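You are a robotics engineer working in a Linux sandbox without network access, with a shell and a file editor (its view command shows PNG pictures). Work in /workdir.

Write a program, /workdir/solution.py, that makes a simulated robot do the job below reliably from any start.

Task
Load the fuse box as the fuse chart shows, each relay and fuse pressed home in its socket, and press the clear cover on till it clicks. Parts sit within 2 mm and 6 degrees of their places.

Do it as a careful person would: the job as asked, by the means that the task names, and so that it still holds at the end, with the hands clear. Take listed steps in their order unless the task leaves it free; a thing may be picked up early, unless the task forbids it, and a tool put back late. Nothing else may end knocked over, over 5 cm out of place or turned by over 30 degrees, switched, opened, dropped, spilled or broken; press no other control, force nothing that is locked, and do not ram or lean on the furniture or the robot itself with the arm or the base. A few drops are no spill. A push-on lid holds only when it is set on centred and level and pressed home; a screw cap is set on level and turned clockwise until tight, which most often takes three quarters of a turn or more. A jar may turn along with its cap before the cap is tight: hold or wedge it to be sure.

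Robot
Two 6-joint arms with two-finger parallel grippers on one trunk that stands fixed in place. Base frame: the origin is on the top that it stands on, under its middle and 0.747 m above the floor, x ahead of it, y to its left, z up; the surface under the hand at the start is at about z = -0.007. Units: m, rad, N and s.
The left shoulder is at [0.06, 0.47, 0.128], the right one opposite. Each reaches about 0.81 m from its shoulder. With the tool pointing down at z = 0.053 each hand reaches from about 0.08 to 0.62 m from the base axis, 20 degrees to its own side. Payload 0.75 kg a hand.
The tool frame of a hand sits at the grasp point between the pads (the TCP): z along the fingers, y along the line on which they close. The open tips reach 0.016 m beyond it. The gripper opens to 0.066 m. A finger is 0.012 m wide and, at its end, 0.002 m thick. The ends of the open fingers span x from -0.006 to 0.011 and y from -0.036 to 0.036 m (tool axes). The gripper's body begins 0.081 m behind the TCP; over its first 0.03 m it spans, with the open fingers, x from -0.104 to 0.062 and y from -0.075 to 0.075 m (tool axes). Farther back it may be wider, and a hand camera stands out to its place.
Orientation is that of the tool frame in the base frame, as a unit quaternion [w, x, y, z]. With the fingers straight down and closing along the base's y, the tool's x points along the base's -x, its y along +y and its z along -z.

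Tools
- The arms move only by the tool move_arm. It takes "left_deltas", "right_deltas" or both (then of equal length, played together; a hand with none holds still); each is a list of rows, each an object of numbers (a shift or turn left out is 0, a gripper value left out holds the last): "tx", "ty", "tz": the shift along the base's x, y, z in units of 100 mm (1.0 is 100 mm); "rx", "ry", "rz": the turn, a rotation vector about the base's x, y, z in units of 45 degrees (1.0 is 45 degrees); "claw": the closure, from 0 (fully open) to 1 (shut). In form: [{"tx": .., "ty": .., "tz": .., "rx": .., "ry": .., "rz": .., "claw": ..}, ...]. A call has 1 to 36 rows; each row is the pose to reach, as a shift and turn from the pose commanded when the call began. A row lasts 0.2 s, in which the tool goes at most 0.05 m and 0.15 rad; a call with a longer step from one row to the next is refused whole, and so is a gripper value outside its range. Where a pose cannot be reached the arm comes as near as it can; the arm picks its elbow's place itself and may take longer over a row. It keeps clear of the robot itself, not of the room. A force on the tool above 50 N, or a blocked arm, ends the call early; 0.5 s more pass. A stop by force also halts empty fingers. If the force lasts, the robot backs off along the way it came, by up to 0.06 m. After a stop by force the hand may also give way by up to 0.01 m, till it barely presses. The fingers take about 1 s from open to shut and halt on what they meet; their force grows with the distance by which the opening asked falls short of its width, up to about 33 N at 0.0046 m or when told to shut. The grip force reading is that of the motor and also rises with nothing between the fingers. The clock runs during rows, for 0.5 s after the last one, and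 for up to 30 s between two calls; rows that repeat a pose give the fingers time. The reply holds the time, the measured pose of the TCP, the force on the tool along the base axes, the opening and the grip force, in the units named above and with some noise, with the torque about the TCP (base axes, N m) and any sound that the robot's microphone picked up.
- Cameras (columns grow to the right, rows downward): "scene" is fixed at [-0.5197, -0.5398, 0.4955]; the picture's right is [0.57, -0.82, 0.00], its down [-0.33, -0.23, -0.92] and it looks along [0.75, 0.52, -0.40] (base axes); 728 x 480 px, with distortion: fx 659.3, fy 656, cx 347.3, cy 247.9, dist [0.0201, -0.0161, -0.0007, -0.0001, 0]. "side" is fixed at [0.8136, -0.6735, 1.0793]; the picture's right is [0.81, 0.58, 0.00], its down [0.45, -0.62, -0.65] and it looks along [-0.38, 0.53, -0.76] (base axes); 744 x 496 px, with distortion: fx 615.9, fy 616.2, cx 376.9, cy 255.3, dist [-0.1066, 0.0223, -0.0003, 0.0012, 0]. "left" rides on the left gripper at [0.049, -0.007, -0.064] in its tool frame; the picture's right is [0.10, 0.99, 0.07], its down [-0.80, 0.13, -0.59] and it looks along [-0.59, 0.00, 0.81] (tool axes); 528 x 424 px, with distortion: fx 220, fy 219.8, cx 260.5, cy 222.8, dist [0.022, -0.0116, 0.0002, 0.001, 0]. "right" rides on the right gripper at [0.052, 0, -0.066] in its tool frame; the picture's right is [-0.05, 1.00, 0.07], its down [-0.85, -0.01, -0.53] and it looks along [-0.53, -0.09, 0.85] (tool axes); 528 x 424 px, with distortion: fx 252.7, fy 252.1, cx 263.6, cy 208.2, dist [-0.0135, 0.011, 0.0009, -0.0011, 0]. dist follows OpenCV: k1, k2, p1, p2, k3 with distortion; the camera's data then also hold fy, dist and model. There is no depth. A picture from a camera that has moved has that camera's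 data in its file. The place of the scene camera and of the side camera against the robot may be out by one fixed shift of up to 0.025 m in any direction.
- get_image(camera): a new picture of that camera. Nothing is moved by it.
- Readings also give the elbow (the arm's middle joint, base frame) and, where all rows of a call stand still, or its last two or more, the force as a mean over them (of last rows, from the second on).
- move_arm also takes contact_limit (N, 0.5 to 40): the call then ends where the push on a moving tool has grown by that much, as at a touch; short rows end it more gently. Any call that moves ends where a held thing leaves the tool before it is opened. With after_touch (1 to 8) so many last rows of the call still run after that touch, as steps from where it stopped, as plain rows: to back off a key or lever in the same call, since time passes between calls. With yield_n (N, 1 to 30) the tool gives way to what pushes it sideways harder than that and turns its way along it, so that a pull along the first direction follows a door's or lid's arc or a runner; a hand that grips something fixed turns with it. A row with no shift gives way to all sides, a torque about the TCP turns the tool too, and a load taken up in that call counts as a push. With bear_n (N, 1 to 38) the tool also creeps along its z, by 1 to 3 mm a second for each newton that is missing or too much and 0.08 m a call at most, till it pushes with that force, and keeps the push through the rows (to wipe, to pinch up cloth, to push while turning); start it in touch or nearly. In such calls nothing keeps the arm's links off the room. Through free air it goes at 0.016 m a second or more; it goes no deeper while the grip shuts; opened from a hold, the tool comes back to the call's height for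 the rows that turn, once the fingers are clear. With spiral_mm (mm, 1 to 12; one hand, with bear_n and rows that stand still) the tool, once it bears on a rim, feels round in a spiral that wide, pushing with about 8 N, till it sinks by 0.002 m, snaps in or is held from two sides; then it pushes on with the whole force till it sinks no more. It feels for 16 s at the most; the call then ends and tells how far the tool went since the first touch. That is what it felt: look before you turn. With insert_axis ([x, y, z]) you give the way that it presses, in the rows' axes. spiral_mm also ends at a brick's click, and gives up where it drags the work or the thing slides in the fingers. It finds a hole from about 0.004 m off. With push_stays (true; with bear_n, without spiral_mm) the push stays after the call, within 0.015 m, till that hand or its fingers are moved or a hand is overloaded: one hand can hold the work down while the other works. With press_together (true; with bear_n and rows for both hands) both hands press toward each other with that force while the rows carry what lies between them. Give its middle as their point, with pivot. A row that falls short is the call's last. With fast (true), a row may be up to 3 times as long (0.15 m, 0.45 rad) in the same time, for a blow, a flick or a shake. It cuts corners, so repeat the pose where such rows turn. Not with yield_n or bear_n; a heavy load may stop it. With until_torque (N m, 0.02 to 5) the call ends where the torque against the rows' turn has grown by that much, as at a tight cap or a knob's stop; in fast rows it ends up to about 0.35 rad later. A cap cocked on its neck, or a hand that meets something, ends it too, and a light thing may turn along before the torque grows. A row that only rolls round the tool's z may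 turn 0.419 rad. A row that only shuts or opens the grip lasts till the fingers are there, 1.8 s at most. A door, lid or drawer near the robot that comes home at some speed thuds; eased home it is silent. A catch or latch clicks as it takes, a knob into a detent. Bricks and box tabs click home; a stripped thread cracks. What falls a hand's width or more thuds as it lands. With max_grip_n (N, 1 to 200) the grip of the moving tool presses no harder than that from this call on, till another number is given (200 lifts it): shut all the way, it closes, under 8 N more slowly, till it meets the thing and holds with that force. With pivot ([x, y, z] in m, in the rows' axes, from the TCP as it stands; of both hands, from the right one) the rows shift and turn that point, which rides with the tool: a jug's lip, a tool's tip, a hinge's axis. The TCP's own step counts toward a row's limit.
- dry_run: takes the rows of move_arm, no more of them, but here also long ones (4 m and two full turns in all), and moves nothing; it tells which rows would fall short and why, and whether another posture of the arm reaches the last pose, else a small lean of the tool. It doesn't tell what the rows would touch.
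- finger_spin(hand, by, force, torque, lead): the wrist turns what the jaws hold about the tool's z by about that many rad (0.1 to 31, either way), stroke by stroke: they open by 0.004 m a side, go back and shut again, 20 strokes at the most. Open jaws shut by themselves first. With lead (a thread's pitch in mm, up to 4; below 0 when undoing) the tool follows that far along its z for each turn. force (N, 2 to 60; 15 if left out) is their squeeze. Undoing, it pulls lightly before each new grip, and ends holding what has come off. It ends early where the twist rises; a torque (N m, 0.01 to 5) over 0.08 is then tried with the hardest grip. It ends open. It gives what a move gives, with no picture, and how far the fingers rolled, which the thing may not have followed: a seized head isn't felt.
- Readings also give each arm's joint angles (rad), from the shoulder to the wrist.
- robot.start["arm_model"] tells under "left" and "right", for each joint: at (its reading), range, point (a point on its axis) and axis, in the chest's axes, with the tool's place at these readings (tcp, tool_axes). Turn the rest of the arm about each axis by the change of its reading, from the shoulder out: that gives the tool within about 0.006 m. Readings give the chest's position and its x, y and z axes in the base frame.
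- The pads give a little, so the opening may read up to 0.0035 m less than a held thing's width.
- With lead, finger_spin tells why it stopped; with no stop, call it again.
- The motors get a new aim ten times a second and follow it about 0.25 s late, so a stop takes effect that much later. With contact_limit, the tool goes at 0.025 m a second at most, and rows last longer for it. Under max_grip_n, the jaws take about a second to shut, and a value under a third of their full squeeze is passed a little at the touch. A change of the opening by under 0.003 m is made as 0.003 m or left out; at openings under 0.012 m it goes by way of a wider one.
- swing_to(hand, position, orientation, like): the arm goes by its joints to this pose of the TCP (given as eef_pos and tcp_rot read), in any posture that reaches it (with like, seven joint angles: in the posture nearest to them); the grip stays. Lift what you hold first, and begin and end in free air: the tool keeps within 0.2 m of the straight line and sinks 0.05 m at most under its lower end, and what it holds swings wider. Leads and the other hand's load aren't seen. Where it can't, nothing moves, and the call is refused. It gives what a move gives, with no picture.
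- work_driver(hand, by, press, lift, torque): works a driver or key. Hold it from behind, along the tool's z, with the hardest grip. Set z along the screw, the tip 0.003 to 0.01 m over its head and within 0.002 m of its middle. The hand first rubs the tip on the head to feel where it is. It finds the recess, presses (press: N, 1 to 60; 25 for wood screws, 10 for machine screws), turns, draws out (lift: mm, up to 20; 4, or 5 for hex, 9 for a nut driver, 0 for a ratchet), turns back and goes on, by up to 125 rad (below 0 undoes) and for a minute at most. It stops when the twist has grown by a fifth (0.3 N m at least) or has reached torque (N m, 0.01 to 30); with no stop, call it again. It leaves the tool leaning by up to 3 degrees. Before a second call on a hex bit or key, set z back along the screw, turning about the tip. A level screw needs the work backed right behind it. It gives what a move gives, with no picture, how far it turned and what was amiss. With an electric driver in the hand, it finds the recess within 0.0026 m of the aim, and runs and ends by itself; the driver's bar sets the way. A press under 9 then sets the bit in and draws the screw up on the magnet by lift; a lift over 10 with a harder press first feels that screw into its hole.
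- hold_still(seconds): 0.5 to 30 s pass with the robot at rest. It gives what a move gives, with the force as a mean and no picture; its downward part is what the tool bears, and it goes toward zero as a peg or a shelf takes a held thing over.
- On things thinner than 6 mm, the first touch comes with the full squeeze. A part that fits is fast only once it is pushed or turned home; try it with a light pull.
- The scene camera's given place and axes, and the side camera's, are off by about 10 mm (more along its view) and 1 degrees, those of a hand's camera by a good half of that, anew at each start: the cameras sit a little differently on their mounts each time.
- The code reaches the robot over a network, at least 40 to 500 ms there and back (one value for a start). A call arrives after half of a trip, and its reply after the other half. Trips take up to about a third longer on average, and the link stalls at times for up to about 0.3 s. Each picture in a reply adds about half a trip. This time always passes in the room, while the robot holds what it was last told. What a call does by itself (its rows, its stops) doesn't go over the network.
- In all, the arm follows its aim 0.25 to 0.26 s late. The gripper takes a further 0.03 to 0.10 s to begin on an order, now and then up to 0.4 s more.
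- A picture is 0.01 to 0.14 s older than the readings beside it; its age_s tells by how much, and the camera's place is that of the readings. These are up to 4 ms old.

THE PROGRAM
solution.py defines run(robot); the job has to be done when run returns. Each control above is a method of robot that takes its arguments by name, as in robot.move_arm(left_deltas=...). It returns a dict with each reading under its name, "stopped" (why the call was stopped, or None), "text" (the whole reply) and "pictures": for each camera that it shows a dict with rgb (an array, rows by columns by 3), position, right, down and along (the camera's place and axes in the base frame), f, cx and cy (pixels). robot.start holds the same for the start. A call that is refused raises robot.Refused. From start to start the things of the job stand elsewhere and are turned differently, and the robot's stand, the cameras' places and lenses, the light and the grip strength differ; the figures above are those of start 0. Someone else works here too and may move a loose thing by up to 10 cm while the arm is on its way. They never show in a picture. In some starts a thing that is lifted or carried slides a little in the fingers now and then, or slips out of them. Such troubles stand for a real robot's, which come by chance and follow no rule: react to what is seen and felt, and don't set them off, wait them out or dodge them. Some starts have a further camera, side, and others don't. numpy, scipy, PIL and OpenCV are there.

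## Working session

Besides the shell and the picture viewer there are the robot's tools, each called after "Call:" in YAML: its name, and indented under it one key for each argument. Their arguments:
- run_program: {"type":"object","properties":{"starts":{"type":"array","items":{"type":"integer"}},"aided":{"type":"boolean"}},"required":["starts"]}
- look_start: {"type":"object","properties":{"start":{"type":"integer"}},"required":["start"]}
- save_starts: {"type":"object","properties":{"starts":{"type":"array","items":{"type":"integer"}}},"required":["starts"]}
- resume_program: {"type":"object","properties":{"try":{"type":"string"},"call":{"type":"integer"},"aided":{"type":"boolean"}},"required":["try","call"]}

Start 0 reads:
time: 0.0
left_eef_pos: [0.2744, 0.0912, 0.2721]
left_tcp_rot: [-0.006, 0.003, 1.0, 0.011]
left_contact_force: [0.1, 0.4, -0.5]
left_wrist_torque: [-0.01, 0.0, 0.0]
left_gripper_width: 0.0661
left_gripper_force: 0.0
left_joint angles: [1.056, 0.318, 0.0, 0.991, 0.0, 1.857, 1.049]
left_elbow: [0.1342, 0.3391, 0.394]
right_eef_pos: [0.316, -0.1547, 0.2099]
right_tcp_rot: [-0.008, -0.004, 1.0, -0.009]
right_contact_force: [-0.5, -0.8, -1.1]
right_wrist_torque: [-0.01, -0.02, -0.02]
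right_gripper_width: 0.0661
right_gripper_force: 0.0
right_joint angles: [0.888, 0.175, 0.0, 1.408, 0.0, 1.583, 0.88]
right_elbow: [0.1301, -0.3841, 0.413]
chest position: [0.0, -0.0, 0.1282]
chest axes: [[1.0, 0.0003, 0.0], [-0.0003, 1.0, 0.0], [0.0, 0.0, 1.0]]
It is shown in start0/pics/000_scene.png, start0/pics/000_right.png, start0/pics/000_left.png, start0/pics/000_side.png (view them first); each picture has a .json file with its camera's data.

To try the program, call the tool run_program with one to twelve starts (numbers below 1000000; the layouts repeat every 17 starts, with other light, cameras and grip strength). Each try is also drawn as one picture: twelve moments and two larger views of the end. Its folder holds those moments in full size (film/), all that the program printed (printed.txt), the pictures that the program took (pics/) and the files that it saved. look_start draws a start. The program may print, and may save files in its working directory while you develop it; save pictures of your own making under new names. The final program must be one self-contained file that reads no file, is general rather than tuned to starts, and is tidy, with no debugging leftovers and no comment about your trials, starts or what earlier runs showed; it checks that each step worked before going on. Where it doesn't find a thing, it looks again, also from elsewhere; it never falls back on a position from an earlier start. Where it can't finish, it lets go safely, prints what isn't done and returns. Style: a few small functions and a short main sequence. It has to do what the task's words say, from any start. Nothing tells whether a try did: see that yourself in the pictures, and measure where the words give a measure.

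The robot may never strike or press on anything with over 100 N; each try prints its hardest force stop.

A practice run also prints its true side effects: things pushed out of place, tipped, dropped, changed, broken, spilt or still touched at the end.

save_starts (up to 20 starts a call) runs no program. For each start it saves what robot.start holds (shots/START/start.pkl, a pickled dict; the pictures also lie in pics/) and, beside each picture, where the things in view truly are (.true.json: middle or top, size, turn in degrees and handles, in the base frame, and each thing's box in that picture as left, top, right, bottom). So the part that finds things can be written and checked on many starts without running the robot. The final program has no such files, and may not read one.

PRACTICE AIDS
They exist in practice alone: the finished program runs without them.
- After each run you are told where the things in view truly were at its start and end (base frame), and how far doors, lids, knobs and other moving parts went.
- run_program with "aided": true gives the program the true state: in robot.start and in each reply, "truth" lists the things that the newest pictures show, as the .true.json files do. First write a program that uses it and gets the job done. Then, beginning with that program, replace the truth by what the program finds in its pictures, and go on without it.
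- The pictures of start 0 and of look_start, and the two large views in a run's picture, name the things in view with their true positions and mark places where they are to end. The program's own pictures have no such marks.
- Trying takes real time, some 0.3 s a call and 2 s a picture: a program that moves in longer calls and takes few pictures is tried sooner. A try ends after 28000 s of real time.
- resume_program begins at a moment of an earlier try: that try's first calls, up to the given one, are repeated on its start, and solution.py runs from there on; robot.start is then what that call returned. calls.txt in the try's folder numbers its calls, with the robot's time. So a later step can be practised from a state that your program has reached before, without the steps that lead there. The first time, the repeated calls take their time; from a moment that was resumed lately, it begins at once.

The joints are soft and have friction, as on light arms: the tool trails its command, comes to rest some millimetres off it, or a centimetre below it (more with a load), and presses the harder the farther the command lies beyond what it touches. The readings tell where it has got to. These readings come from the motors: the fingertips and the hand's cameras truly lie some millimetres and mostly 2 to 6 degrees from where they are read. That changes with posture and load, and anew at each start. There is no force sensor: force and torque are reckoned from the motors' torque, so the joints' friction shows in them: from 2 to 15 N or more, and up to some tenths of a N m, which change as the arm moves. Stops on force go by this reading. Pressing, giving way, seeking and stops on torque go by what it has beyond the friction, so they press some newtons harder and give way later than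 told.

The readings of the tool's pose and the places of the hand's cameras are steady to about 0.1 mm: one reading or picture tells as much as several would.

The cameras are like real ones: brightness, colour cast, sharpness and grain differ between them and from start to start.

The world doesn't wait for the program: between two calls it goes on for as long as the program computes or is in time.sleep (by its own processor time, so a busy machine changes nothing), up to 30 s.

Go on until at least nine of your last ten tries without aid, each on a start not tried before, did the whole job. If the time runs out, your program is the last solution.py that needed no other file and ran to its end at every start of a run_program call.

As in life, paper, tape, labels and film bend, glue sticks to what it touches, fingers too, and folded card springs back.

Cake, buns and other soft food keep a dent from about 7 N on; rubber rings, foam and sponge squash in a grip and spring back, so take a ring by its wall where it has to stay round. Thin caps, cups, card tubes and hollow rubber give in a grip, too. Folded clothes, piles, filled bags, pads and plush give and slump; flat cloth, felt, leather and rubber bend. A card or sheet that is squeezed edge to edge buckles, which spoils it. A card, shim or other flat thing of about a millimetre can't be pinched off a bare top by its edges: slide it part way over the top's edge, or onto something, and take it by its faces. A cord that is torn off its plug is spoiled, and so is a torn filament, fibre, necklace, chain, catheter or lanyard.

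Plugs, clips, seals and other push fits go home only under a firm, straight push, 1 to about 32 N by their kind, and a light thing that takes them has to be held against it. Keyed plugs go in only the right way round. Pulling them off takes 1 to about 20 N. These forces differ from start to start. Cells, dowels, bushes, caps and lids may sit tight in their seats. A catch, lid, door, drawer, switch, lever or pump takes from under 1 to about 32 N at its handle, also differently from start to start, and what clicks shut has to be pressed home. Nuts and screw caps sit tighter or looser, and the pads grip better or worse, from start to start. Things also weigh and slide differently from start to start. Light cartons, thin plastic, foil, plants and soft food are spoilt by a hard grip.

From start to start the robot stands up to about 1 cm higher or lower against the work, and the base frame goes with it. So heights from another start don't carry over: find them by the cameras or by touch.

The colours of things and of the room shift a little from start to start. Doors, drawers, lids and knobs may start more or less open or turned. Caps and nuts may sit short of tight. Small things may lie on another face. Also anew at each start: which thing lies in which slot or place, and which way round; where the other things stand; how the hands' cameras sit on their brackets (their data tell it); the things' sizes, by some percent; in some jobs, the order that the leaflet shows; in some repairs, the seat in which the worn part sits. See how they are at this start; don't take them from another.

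```bash
cd /workdir; ls -laR . | head -50; cat start0/pics/*.json; nproc; python3 -c "import cv2, scipy, numpy; print(cv2.__version__, scipy.__version__, numpy.__version__)"
```

```text
.:
total 16
drwxr-xr-x  4 agent agent 4096 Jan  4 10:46 .
drwxr-xr-x 22 root  root  4096 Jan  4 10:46 ..
drwxr-xr-x  2 agent agent 4096 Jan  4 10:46 pics
drwxr-xr-x  3 agent agent 4096 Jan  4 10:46 start0

./pics:
total 8
drwxr-xr-x 2 agent agent 4096 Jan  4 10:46 .
drwxr-xr-x 4 agent agent 4096 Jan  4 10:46 ..

./start0:
total 12
drwxr-xr-x 3 agent agent 4096 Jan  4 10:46 .
drwxr-xr-x 4 agent agent 4096 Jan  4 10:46 ..
drwxr-xr-x 2 agent agent 4096 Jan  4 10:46 pics

./start0/pics:
total 1704
drwxr-xr-x 2 agent agent   4096 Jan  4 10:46 .
drwxr-xr-x 3 agent agent   4096 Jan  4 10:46 ..
-rw-r--r-- 1 agent agent    274 Jan  1  1970 000_left.json
-rw-r--r-- 1 agent agent 373600 Jan  1  1970 000_left.png
-rw-r--r-- 1 agent agent    275 Jan  1  1970 000_right.json
-rw-r--r-- 1 agent agent 292509 Jan  1  1970 000_right.png
-rw-r--r-- 1 agent agent    279 Jan  1  1970 000_scene.json
-rw-r--r-- 1 agent agent 531536 Jan  1  1970 000_scene.png
-rw-r--r-- 1 agent agent    276 Jan  1  1970 000_side.json
-rw-r--r-- 1 agent agent 514871 Jan  1  1970 000_side.png
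{"position": [0.2267, 0.0818, 0.3354], "right": [-0.0989, 0.9938, -0.0521], "down": [0.8071, 0.1107, 0.5799], "along": [0.5821, 0.0153, -0.813], "f": 220.0, "cx": 260.5, "cy": 222.8, "fy": 219.8, "dist": [0.022, -0.0116, 0.0002, 0.001, 0], "model": "radial", "age_s": 0.122}{"position": [0.2624, -0.154, 0.2763], "right": [0.043, 0.995, -0.0902], "down": [0.8572, 0.0097, 0.5149], "along": [0.5131, -0.0995, -0.8525], "f": 252.7, "cx": 263.6, "cy": 208.2, "fy": 252.1, "dist": [-0.0135, 0.011, 0.0009, -0.0011, 0], "model": "radial", "age_s": 0.119}{"position": [-0.5197, -0.5398, 0.4955], "right": [0.5705, -0.8213, 0.0], "down": [-0.3279, -0.2278, -0.9168], "along": [0.753, 0.5231, -0.3993], "f": 659.3, "cx": 347.3, "cy": 247.9, "fy": 656.0, "dist": [0.0201, -0.0161, -0.0007, -0.0001, 0], "model": "radial", "age_s": 0.114}{"position": [0.8136, -0.6735, 1.0793], "right": [0.8113, 0.5846, 0.0], "down": [0.4453, -0.618, -0.6479], "along": [-0.3788, 0.5257, -0.7617], "f": 615.9, "cx": 376.9, "cy": 255.3, "fy": 616.2, "dist": [-0.1066, 0.0223, -0.0003, 0.0012, 0], "model": "radial", "age_s": 0.122}2
4.12.0 1.16.1 2.3.5
```

View /workdir/start0/pics/000_scene.png

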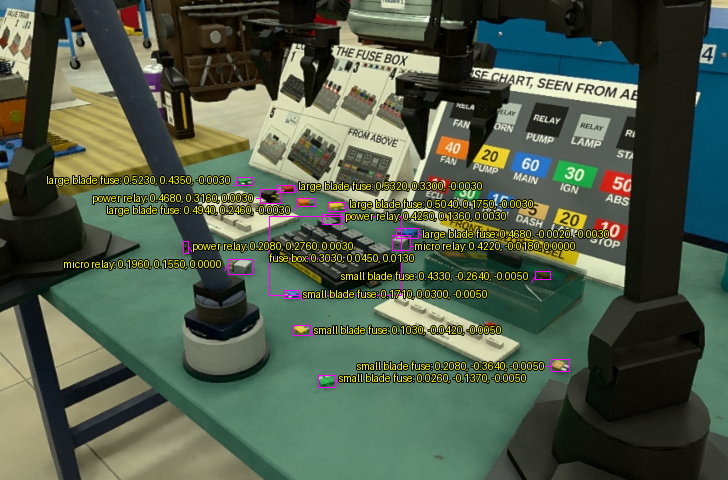

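View /workdir/start0/pics/000_right.png

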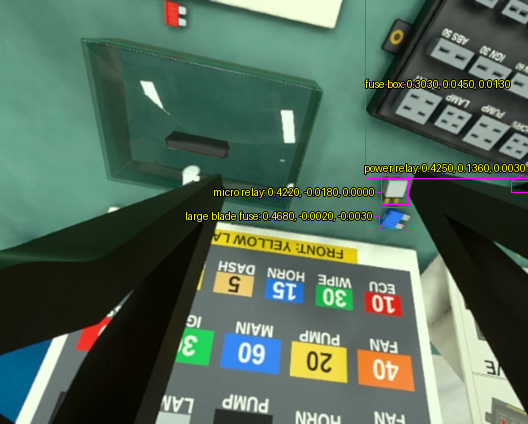

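View /workdir/start0/pics/000_left.png

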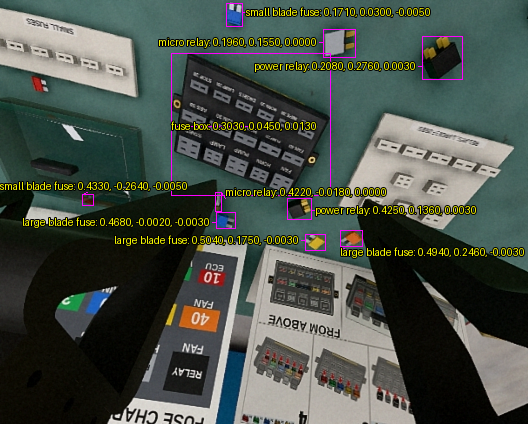

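View /workdir/start0/pics/000_side.png

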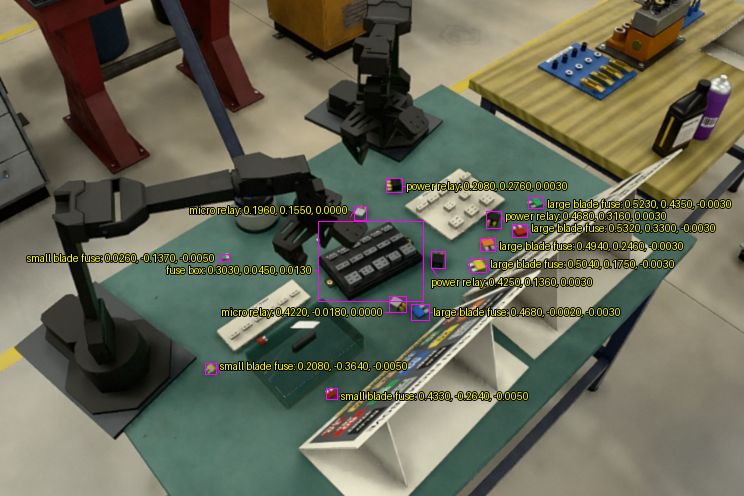

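Call:
save_starts:
  starts: [0,1,2,3,4,5,6,7,8,9,10,11,12,13,14,15,16,17,18,19]

```text
shots/0: start.pkl, pics/000_scene.true.json, pics/000_right.true.json, pics/000_left.true.json, pics/000_side.true.json
shots/1: start.pkl, pics/000_scene.true.json, pics/000_right.true.json, pics/000_left.true.json, pics/000_side.true.json
shots/2: start.pkl, pics/000_scene.true.json, pics/000_right.true.json, pics/000_left.true.json, pics/000_side.true.json
shots/3: start.pkl, pics/000_scene.true.json, pics/000_right.true.json, pics/000_left.true.json, pics/000_side.true.json
shots/4: start.pkl, pics/000_scene.true.json, pics/000_right.true.json, pics/000_left.true.json, pics/000_side.true.json
shots/5: start.pkl, pics/000_scene.true.json, pics/000_right.true.json, pics/000_left.true.json, pics/000_side.true.json
shots/6: start.pkl, pics/000_scene.true.json, pics/000_right.true.json, pics/000_left.true.json, pics/000_side.true.json
shots/7: start.pkl, pics/000_scene.true.json, pics/000_right.true.json, pics/000_left.true.json, pics/000_side.true.json
shots/8: start.pkl, pics/000_scene.true.json, pics/000_right.true.json, pics/000_left.true.json, pics/000_side.true.json
shots/9: start.pkl, pics/000_scene.true.json, pics/000_right.true.json, pics/000_left.true.json, pics/000_side.true.json
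shots/10: start.pkl, pics/000_scene.true.json, pics/000_right.true.json, pics/000_left.true.json, pics/000_side.true.json
shots/11: start.pkl, pics/000_scene.true.json, pics/000_right.true.json, pics/000_left.true.json, pics/000_side.true.json
shots/12: start.pkl, pics/000_scene.true.json, pics/000_right.true.json, pics/000_left.true.json, pics/000_side.true.json
shots/13: start.pkl, pics/000_scene.true.json, pics/000_right.true.json, pics/000_left.true.json, pics/000_side.true.json
shots/14: start.pkl, pics/000_scene.true.json, pics/000_right.true.json, pics/000_left.true.json, pics/000_side.true.json
shots/15: start.pkl, pics/000_scene.true.json, pics/000_right.true.json, pics/000_left.true.json, pics/000_side.true.json
shots/16: start.pkl, pics/000_scene.true.json, pics/000_right.true.json, pics/000_left.true.json, pics/000_side.true.json
shots/17: start.pkl, pics/000_scene.true.json, pics/000_right.true.json, pics/000_left.true.json, pics/000_side.true.json
shots/18: start.pkl, pics/000_scene.true.json, pics/000_right.true.json, pics/000_left.true.json, pics/000_side.true.json
shots/19: start.pkl, pics/000_scene.true.json, pics/000_right.true.json, pics/000_left.true.json, pics/000_side.true.json
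```

```bash
cd /workdir; ls shots/0 shots/0/pics; cat shots/0/pics/000_scene.true.json; echo; python3 -c "
import pickle, numpy as np
d=pickle.load(open('shots/0/start.pkl','rb'))
for k,v in d.items():
    if k=='pictures':
        for c,p in v.items(): print(c,{a:(b.shape if a=='rgb' else b) for a,b in p.items()})
    else: print(k,v)
"
```

```text
shots/0:
pics
start.pkl

shots/0/pics:
000_left.json
000_left.png
000_left.true.json
000_right.json
000_right.png
000_right.true.json
000_scene.json
000_scene.png
000_scene.true.json
000_side.json
000_side.png
000_side.true.json
{"time_s": 0.0, "things": [{"name": "fuse box", "centre": [0.303, 0.045, 0.013], "size": [0.23, 0.13, 0.04], "yaw": -110.0, "tilt": 0, "foot_top_z": [-0.007, 0.033], "box": [269, 216, 401, 295]}, {"name": "power relay", "centre": [0.208, 0.276, 0.003], "size": [0.026, 0.02, 0.035], "yaw": 134.0, "tilt": 90, "foot_top_z": [-0.007, 0.013], "box": [183, 241, 188, 253]}, {"name": "micro relay", "centre": [0.422, -0.018, 0.0], "size": [0.021, 0.014, 0.034], "yaw": -89.0, "tilt": 90, "foot_top_z": [-0.007, 0.007], "box": [392, 235, 410, 250]}, {"name": "power relay", "centre": [0.425, 0.136, 0.003], "size": [0.026, 0.02, 0.035], "yaw": 26.0, "tilt": 90, "foot_top_z": [-0.007, 0.013], "box": [322, 214, 341, 224]}, {"name": "micro relay", "centre": [0.196, 0.155, 0.0], "size": [0.021, 0.014, 0.034], "yaw": 11.0, "tilt": 90, "foot_top_z": [-0.007, 0.007], "box": [228, 259, 252, 274]}, {"name": "power relay", "centre": [0.468, 0.316, 0.003], "size": [0.026, 0.02, 0.035], "yaw": -171.0, "tilt": 90, "foot_top_z": [-0.007, 0.013], "box": [260, 189, 281, 203]}, {"name": "large blade fuse", "centre": [0.494, 0.246, -0.003], "size": [0.027, 0.008, 0.032], "yaw": -131.0, "tilt": 90, "foot_top_z": [-0.007, 0.001], "box":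 [297, 198, 315, 206]}, {"name": "large blade fuse", "centre": [0.504, 0.175, -0.003], "size": [0.027, 0.008, 0.032], "yaw": 146.0, "tilt": 90, "foot_top_z": [-0.007, 0.001], "box": [328, 202, 345, 211]}, {"name": "large blade fuse", "centre": [0.468, -0.002, -0.003], "size": [0.027, 0.008, 0.032], "yaw": -17.0, "tilt": 90, "foot_top_z": [-0.007, 0.001], "box": [396, 228, 418, 238]}, {"name": "large blade fuse", "centre": [0.523, 0.435, -0.003], "size": [0.027, 0.008, 0.032], "yaw": 147.0, "tilt": 90, "foot_top_z": [-0.007, 0.001], "box": [237, 177, 252, 185]}, {"name": "large blade fuse", "centre": [0.532, 0.33, -0.003], "size": [0.027, 0.008, 0.032], "yaw": 55.0, "tilt": 90, "foot_top_z": [-0.007, 0.001], "box": [277, 185, 294, 192]}, {"name": "small blade fuse", "centre": [0.433, -0.264, -0.005], "size": [0.018, 0.005, 0.018], "yaw": 66.0, "tilt": 90, "foot_top_z": [-0.007, -0.003], "box": [535, 271, 550, 279]}, {"name": "small blade fuse", "centre": [0.026, -0.137, -0.005], "size": [0.018, 0.005, 0.018], "yaw": -36.0, "tilt": 90, "foot_top_z": [-0.007, -0.003], "box": [318, 375, 335, 387]}, {"name": "small blade fuse", "centre": [0.171, 0.03, -0.005], "size": [0.018, 0.005, 0.018], "yaw": 79.0, "tilt": 90, "foot_top_z": [-0.007, -0.003], "box": [284, 290, 299, 298]}, {"name": "small blade fuse", "centre": [0.208, -0.364, -0.005], "size": [0.018, 0.005, 0.018], "yaw": 174.0, "tilt": 90, "foot_top_z": [-0.007, -0.003], "box": [551, 359, 569, 371]}, {"name": "small blade fuse", "centre": [0.103, -0.042, -0.005], "size": [0.018, 0.005, 0.018], "yaw": -105.0, "tilt": 90, "foot_top_z": [-0.007, -0.003], "box": [293, 325, 310, 335]}]}
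stopped None
text time: 0.0
left_eef_pos: [0.2744, 0.0912, 0.2721]
left_tcp_rot: [-0.006, 0.003, 1.0, 0.011]
left_contact_force: [0.1, 0.4, -0.5]
left_wrist_torque: [-0.01, 0.0, 0.0]
left_gripper_width: 0.0661
left_gripper_force: 0.0
left_joint angles: [1.056, 0.318, 0.0, 0.991, 0.0, 1.857, 1.049]
left_elbow: [0.1342, 0.3391, 0.394]
right_eef_pos: [0.316, -0.1547, 0.2099]
right_tcp_rot: [-0.008, -0.004, 1.0, -0.009]
right_contact_force: [-0.5, -0.8, -1.1]
right_wrist_torque: [-0.01, -0.02, -0.02]
right_gripper_width: 0.0661
right_gripper_force: 0.0
right_joint angles: [0.888, 0.175, 0.0, 1.408, 0.0, 1.583, 0.88]
right_elbow: [0.1301, -0.3841, 0.413]
chest position: [0.0, -0.0, 0.1282]
chest axes: [[1.0, 0.0003, 0.0], [-0.0003, 1.0, 0.0], [0.0, 0.0, 1.0]]
time 0.0
left_eef_pos [0.2744, 0.0912, 0.2721]
left_tcp_rot [-0.006, 0.003, 1.0, 0.011]
left_contact_force [0.1, 0.4, -0.5]
left_wrist_torque [-0.01, 0.0, 0.0]
left_gripper_width 0.0661
left_gripper_force 0.0
left_joint angles [1.056, 0.318, 0.0, 0.991, 0.0, 1.857, 1.049]
left_elbow [0.1342, 0.3391, 0.394]
right_eef_pos [0.316, -0.1547, 0.2099]
right_tcp_rot [-0.008, -0.004, 1.0, -0.009]
right_contact_force [-0.5, -0.8, -1.1]
right_wrist_torque [-0.01, -0.02, -0.02]
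right_gripper_width 0.0661
right_gripper_force 0.0
right_joint angles [0.888, 0.175, 0.0, 1.408, 0.0, 1.583, 0.88]
right_elbow [0.1301, -0.3841, 0.413]
chest position [0.0, -0.0, 0.1282]
chest axes [[1.0, 0.0003, 0.0], [-0.0003, 1.0, 0.0], [0.0, 0.0, 1.0]]
scene {'position': array([-0.5197, -0.5398,  0.4955]), 'right': array([ 0.5705, -0.8213,  0.    ]), 'down': array([-0.3279, -0.2278, -0.9168]), 'along': array([ 0.753 ,  0.5231, -0.3993]), 'f': 659.3, 'cx': 347.3, 'cy': 247.9, 'fy': 656.0, 'dist': array([ 0.0201, -0.0161, -0.0007, -0.0001,  0.    ]), 'model': 'radial', 'age_s': 0.114, 'rgb': (480, 728, 3)}
right {'position': array([ 0.2624, -0.154 ,  0.2763]), 'right': array([ 0.043 ,  0.995 , -0.0902]), 'down': array([0.8572, 0.0097, 0.5149]), 'along': array([ 0.5131, -0.0995, -0.8525]), 'f': 252.7, 'cx': 263.6, 'cy': 208.2, 'fy': 252.1, 'dist': array([-0.0135,  0.011 ,  0.0009, -0.0011,  0.    ]), 'model': 'radial', 'age_s': 0.119, 'rgb': (424, 528, 3)}
left {'position': array([0.2267, 0.0818, 0.3354]), 'right': array([-0.0989,  0.9938, -0.0521]), 'down': array([0.8071, 0.1107, 0.5799]), 'along': array([ 0.5821,  0.0153, -0.813 ]), 'f': 220.0, 'cx': 260.5, 'cy': 222.8, 'fy': 219.8, 'dist': array([ 0.022 , -0.0116,  0.0002,  0.001 ,  0.    ]), 'model': 'radial', 'age_s': 0.122, 'rgb': (424, 528, 3)}
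side {'position': array([ 0.8136, -0.6735,  1.0793]), 'right': array([0.8113, 0.5846, 0.    ]), 'down': array([ 0.4453, -0.618 , -0.6479]), 'along': array([-0.3788,  0.5257, -0.7617]), 'f': 615.9, 'cx': 376.9, 'cy': 255.3, 'fy': 616.2, 'dist': array([-0.1066,  0.0223, -0.0003,  0.0012,  0.    ]), 'model': 'radial', 'age_s': 0.122, 'rgb': (496, 744, 3)}
arm_model {'left': {'at': [1.05558, 0.31817, 0.0, 0.99152, 0.00087, 1.85686, 1.04947], 'range': [[-3.05433, 3.05433], [-1.81514, 1.22173], [0.0, 0.0], [0.03491, 3.10669], [-3.05433, 3.05433], [-1.8326, 2.19911], [-3.05433, 3.05433]], 'point': [[0.06, 0.47, -0.048], [0.06, 0.47, 0.0], [0.06, 0.47, 0.0], [0.1341, 0.3391, 0.2664], [0.2293, 0.171, 0.318], [0.2769, 0.0869, 0.3438], [0.2756, 0.0891, 0.2391]], 'axis': [[0.0, 0.0, -1.0], [0.8702, 0.4927, 0.0], [0.0, 0.0, 0.0], [0.8702, 0.4927, 0.0], [-0.476, 0.8407, -0.2582], [0.8703, 0.4925, -0.0008], [0.013, -0.0213, 0.9997]], 'slides': [False, False, False, False, False, False, False], 'tcp': [0.2744, 0.0912, 0.1441], 'tool_axes': [[-0.9999, 0.0053, 0.0123], [0.0056, 0.9998, 0.0212], [-0.0122, 0.0212, -0.9997]]}, 'right': {'at': [0.88872, 0.17471, 0.0, 1.40796, 0.0007, 1.58301, 0.8793], 'range': [[-3.05433, 3.05433], [-1.81514, 1.22173], [0.0, 0.0], [0.03491, 3.10669], [-3.05433, 3.05433], [-1.8326, 2.19911], [-3.05433, 3.05433]], 'point': [[0.06, -0.47, -0.048], [0.06, -0.47, 0.0], [0.06, -0.47, 0.0], [0.1299, -0.384, 0.2851], [0.2559, -0.2288, 0.2827], [0.319, -0.1511, 0.2815], [0.3173, -0.153, 0.1768]], 'axis': [[0.0, 0.0, 1.0], [-0.7762, 0.6304, 0.0], [0.0, 0.0, 0.0], [-0.7762, 0.6304, 0.0], [0.6304, 0.7762, -0.012], [-0.7762, 0.6305, 0.0007], [-0.0158, -0.0182, -0.9997]], 'slides': [False, False, False, False, False, False, False], 'tcp': [0.3159, -0.1548, 0.0818], 'tool_axes':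 [[-0.9999, -0.0085, 0.0151], [-0.0087, 0.9998, -0.0181], [-0.015, -0.0182, -0.9997]]}}
```

```bash
cd /workdir; mkdir -p v; cat > lib0.py <<'E'
import pickle, json, glob, numpy as np, cv2
def load(s): return pickle.load(open(f'/workdir/shots/{s}/start.pkl','rb'))
def truth(s):
    out={}
    for f in glob.glob(f'/workdir/shots/{s}/pics/*.true.json'):
        for t in json.load(open(f))['things']:
            out[(t['name'],tuple(t.get('centre',t.get('top',[]))))]=t
    return list(out.values())
def save(n,rgb): cv2.imwrite('/workdir/v/'+n+'.png',np.ascontiguousarray(rgb[...,::-1]) if rgb.ndim==3 else rgb)
def up(im,k): return cv2.resize(im,None,fx=k,fy=k,interpolation=cv2.INTER_CUBIC)
def grid(ims,n):
    h=max(i.shape[0] for i in ims); w=max(i.shape[1] for i in ims)
    r=(len(ims)+n-1)//n
    G=np.zeros((r*h,n*w,3),np.uint8)
    for k,i in enumerate(ims):
        if i.ndim==2: i=np.dstack([i]*3)
        G[k//n*h:k//n*h+i.shape[0],k%n*w:k%n*w+i.shape[1]]=i
    return G
E
python3 -c "
from lib0 import *
d=load(0)
save('a',up(d['pictures']['scene']['rgb'][30:400,170:728],3))
save('b',up(d['pictures']['left']['rgb'][::-1,::-1],3))
for s in range(20):
    T=truth(s); d=load(s)
    print(s,list(d['pictures']),len(T),[ (t['centre'],t['size'],t['yaw'],t['foot_top_z']) for t in T if t['name']=='fuse box'], set(t['name'] for t in T)-{'fuse box','power relay','micro relay','large blade fuse','small blade fuse'})
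"
```

```text
0 ['scene', 'right', 'left', 'side'] 16 [([0.303, 0.045, 0.013], [0.23, 0.13, 0.04], -110.0, [-0.007, 0.033])] set()
1 ['scene', 'right', 'left', 'side'] 16 [([0.269, -0.03, 0.017], [0.232, 0.131, 0.041], -81.0, [-0.003, 0.038])] set()
2 ['scene', 'right', 'left', 'side'] 16 [([0.304, 0.022, 0.016], [0.234, 0.132, 0.041], -86.0, [-0.004, 0.037])] set()
3 ['scene', 'right', 'left', 'side'] 16 [([0.278, -0.058, 0.013], [0.233, 0.131, 0.041], -86.0, [-0.008, 0.033])] set()
4 ['scene', 'right', 'left', 'side'] 16 [([0.37, -0.041, 0.013], [0.256, 0.144, 0.045], -9.0, [-0.01, 0.035])] set()
5 ['scene', 'right', 'left', 'side'] 16 [([0.275, -0.009, 0.019], [0.23, 0.13, 0.04], -84.0, [-0.001, 0.04])] set()
6 ['scene', 'right', 'left', 'side'] 16 [([0.3, -0.012, 0.021], [0.246, 0.139, 0.043], -87.0, [0.0, 0.043])] set()
7 ['scene', 'right', 'left', 'side'] 16 [([0.307, 0.024, 0.021], [0.242, 0.137, 0.043], -84.0, [0.0, 0.042])] set()
8 ['scene', 'right', 'left', 'side'] 16 [([0.309, 0.024, 0.02], [0.267, 0.151, 0.047], -93.0, [-0.003, 0.044])] set()
9 ['scene', 'right', 'left', 'side'] 16 [([0.368, 0.018, 0.013], [0.238, 0.135, 0.042], 87.0, [-0.008, 0.034])] set()
10 ['scene', 'right', 'left', 'side'] 16 [([0.382, 0.027, 0.02], [0.245, 0.139, 0.043], -11.0, [-0.002, 0.041])] set()
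11 ['scene', 'right', 'left', 'side'] 16 [([0.383, -0.031, 0.021], [0.253, 0.143, 0.044], 179.0, [-0.002, 0.043])] set()
12 ['scene', 'right', 'left', 'side'] 16 [([0.243, 0.087, 0.02], [0.248, 0.14, 0.044], -92.0, [-0.002, 0.041])] set()
13 ['scene', 'right', 'left', 'side'] 16 [([0.245, -0.053, 0.017], [0.246, 0.139, 0.043], -174.0, [-0.005, 0.039])] set()
14 ['scene', 'right', 'left', 'side'] 16 [([0.25, -0.071, 0.013], [0.265, 0.149, 0.046], -81.0, [-0.01, 0.036])] set()
15 ['scene', 'right', 'left', 'side'] 16 [([0.222, -0.09, 0.019], [0.241, 0.136, 0.042], -176.0, [-0.002, 0.04])] set()
16 ['scene', 'right', 'left', 'side'] 16 [([0.334, 0.006, 0.017], [0.24, 0.135, 0.042], -95.0, [-0.004, 0.038])] set()
17 ['scene', 'right', 'left', 'side'] 16 [([0.303, 0.045, 0.013], [0.23, 0.13, 0.04], -110.0, [-0.007, 0.033])] set()
18 ['scene', 'right', 'left', 'side'] 16 [([0.269, -0.03, 0.017], [0.232, 0.131, 0.041], -81.0, [-0.003, 0.038])] set()
19 ['scene', 'right', 'left', 'side'] 16 [([0.304, 0.022, 0.016], [0.234, 0.132, 0.041], -86.0, [-0.004, 0.037])] set()
```

View /workdir/v/a.png

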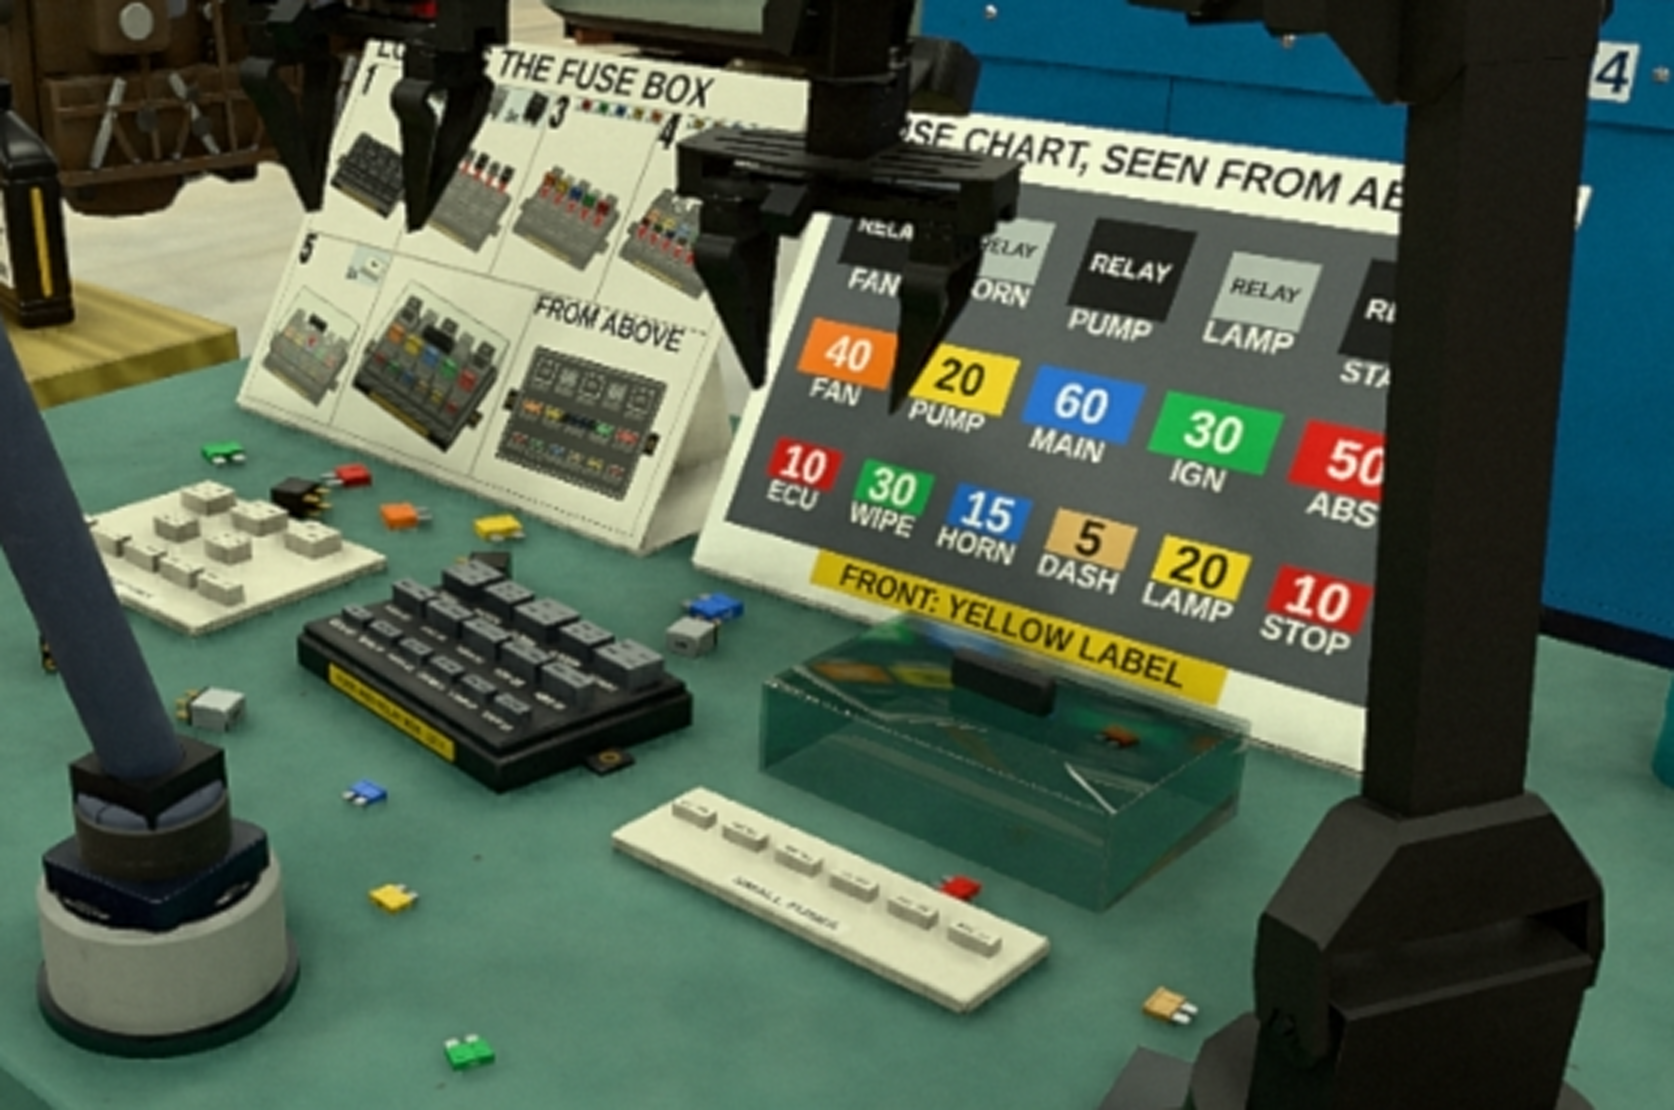

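View /workdir/v/b.png

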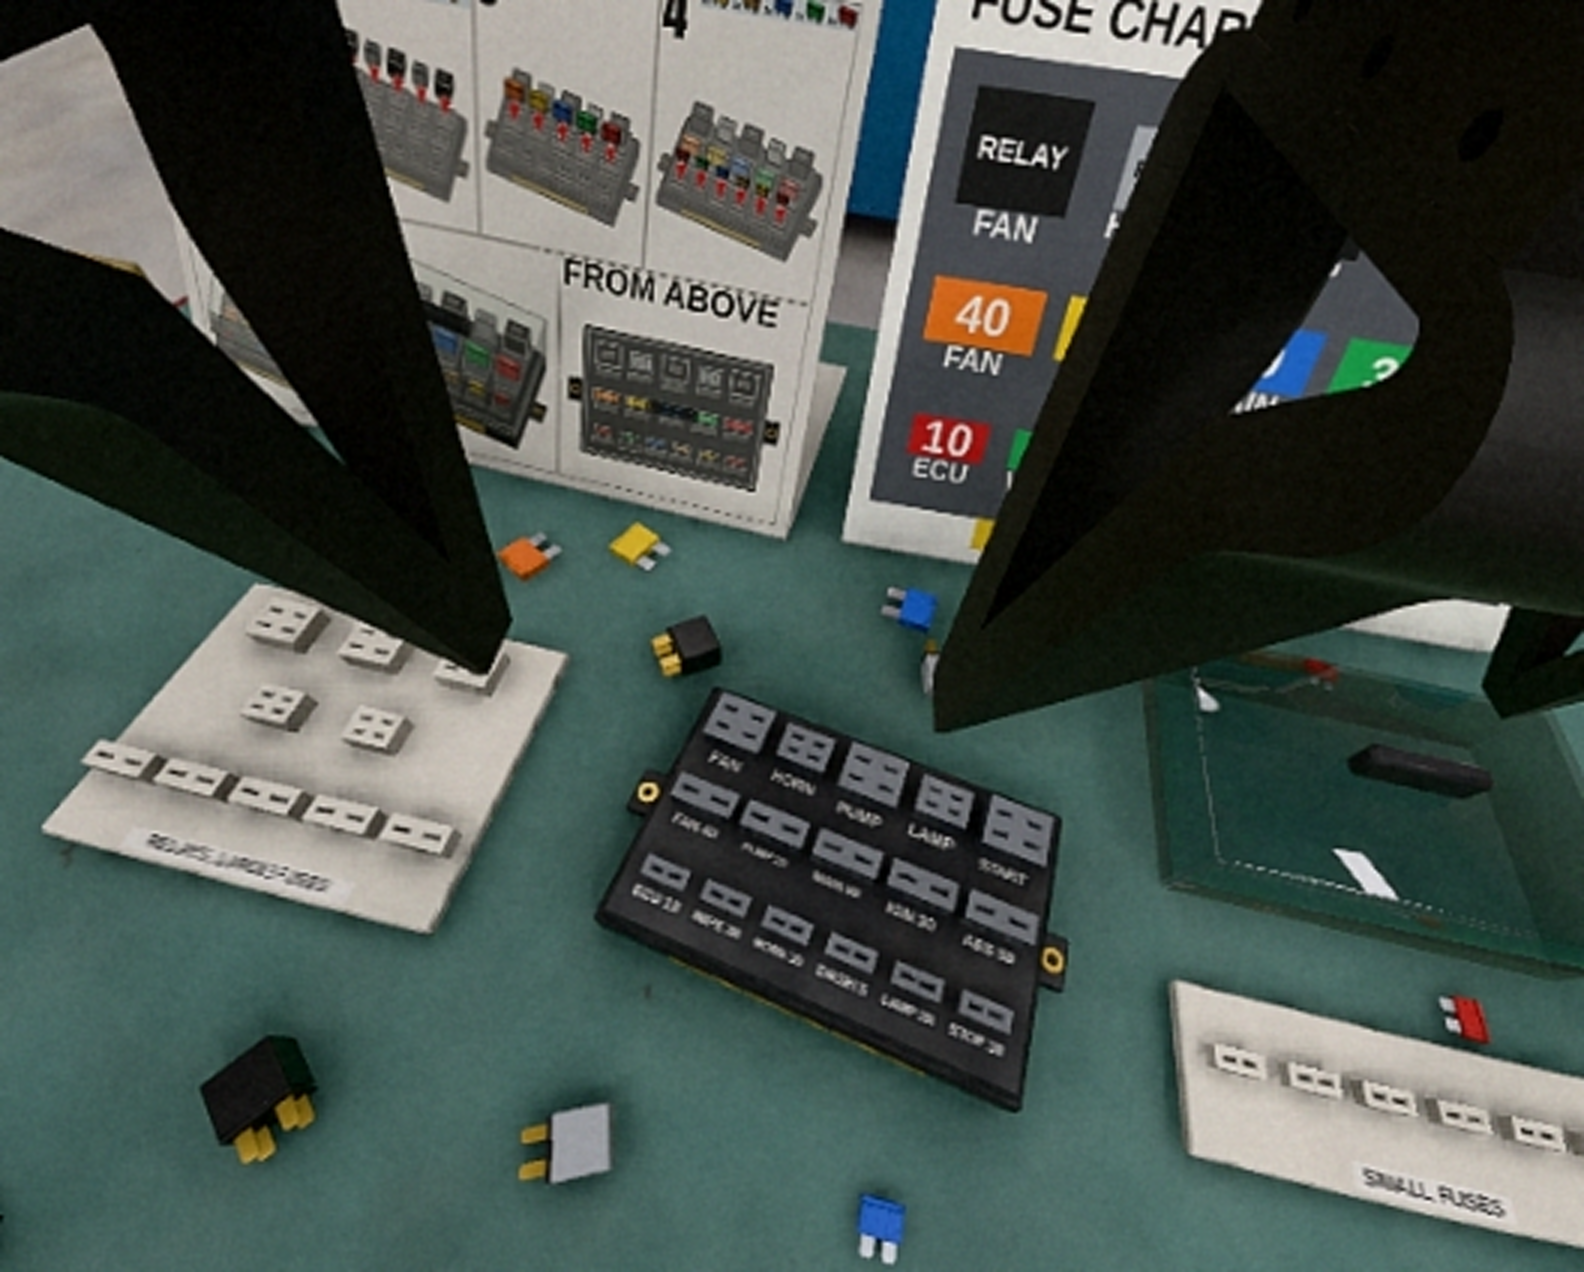

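```bash
cd /workdir; python3 -c "
from lib0 import *
for k in range(3):
    save('g%d'%k,grid([load(s)['pictures']['scene']['rgb'] for s in range(1+k*6,7+k*6)],2))
    save('h%d'%k,grid([load(s)['pictures']['side']['rgb'] for s in range(1+k*6,7+k*6)],2))
"
```

```text
(no output)
```

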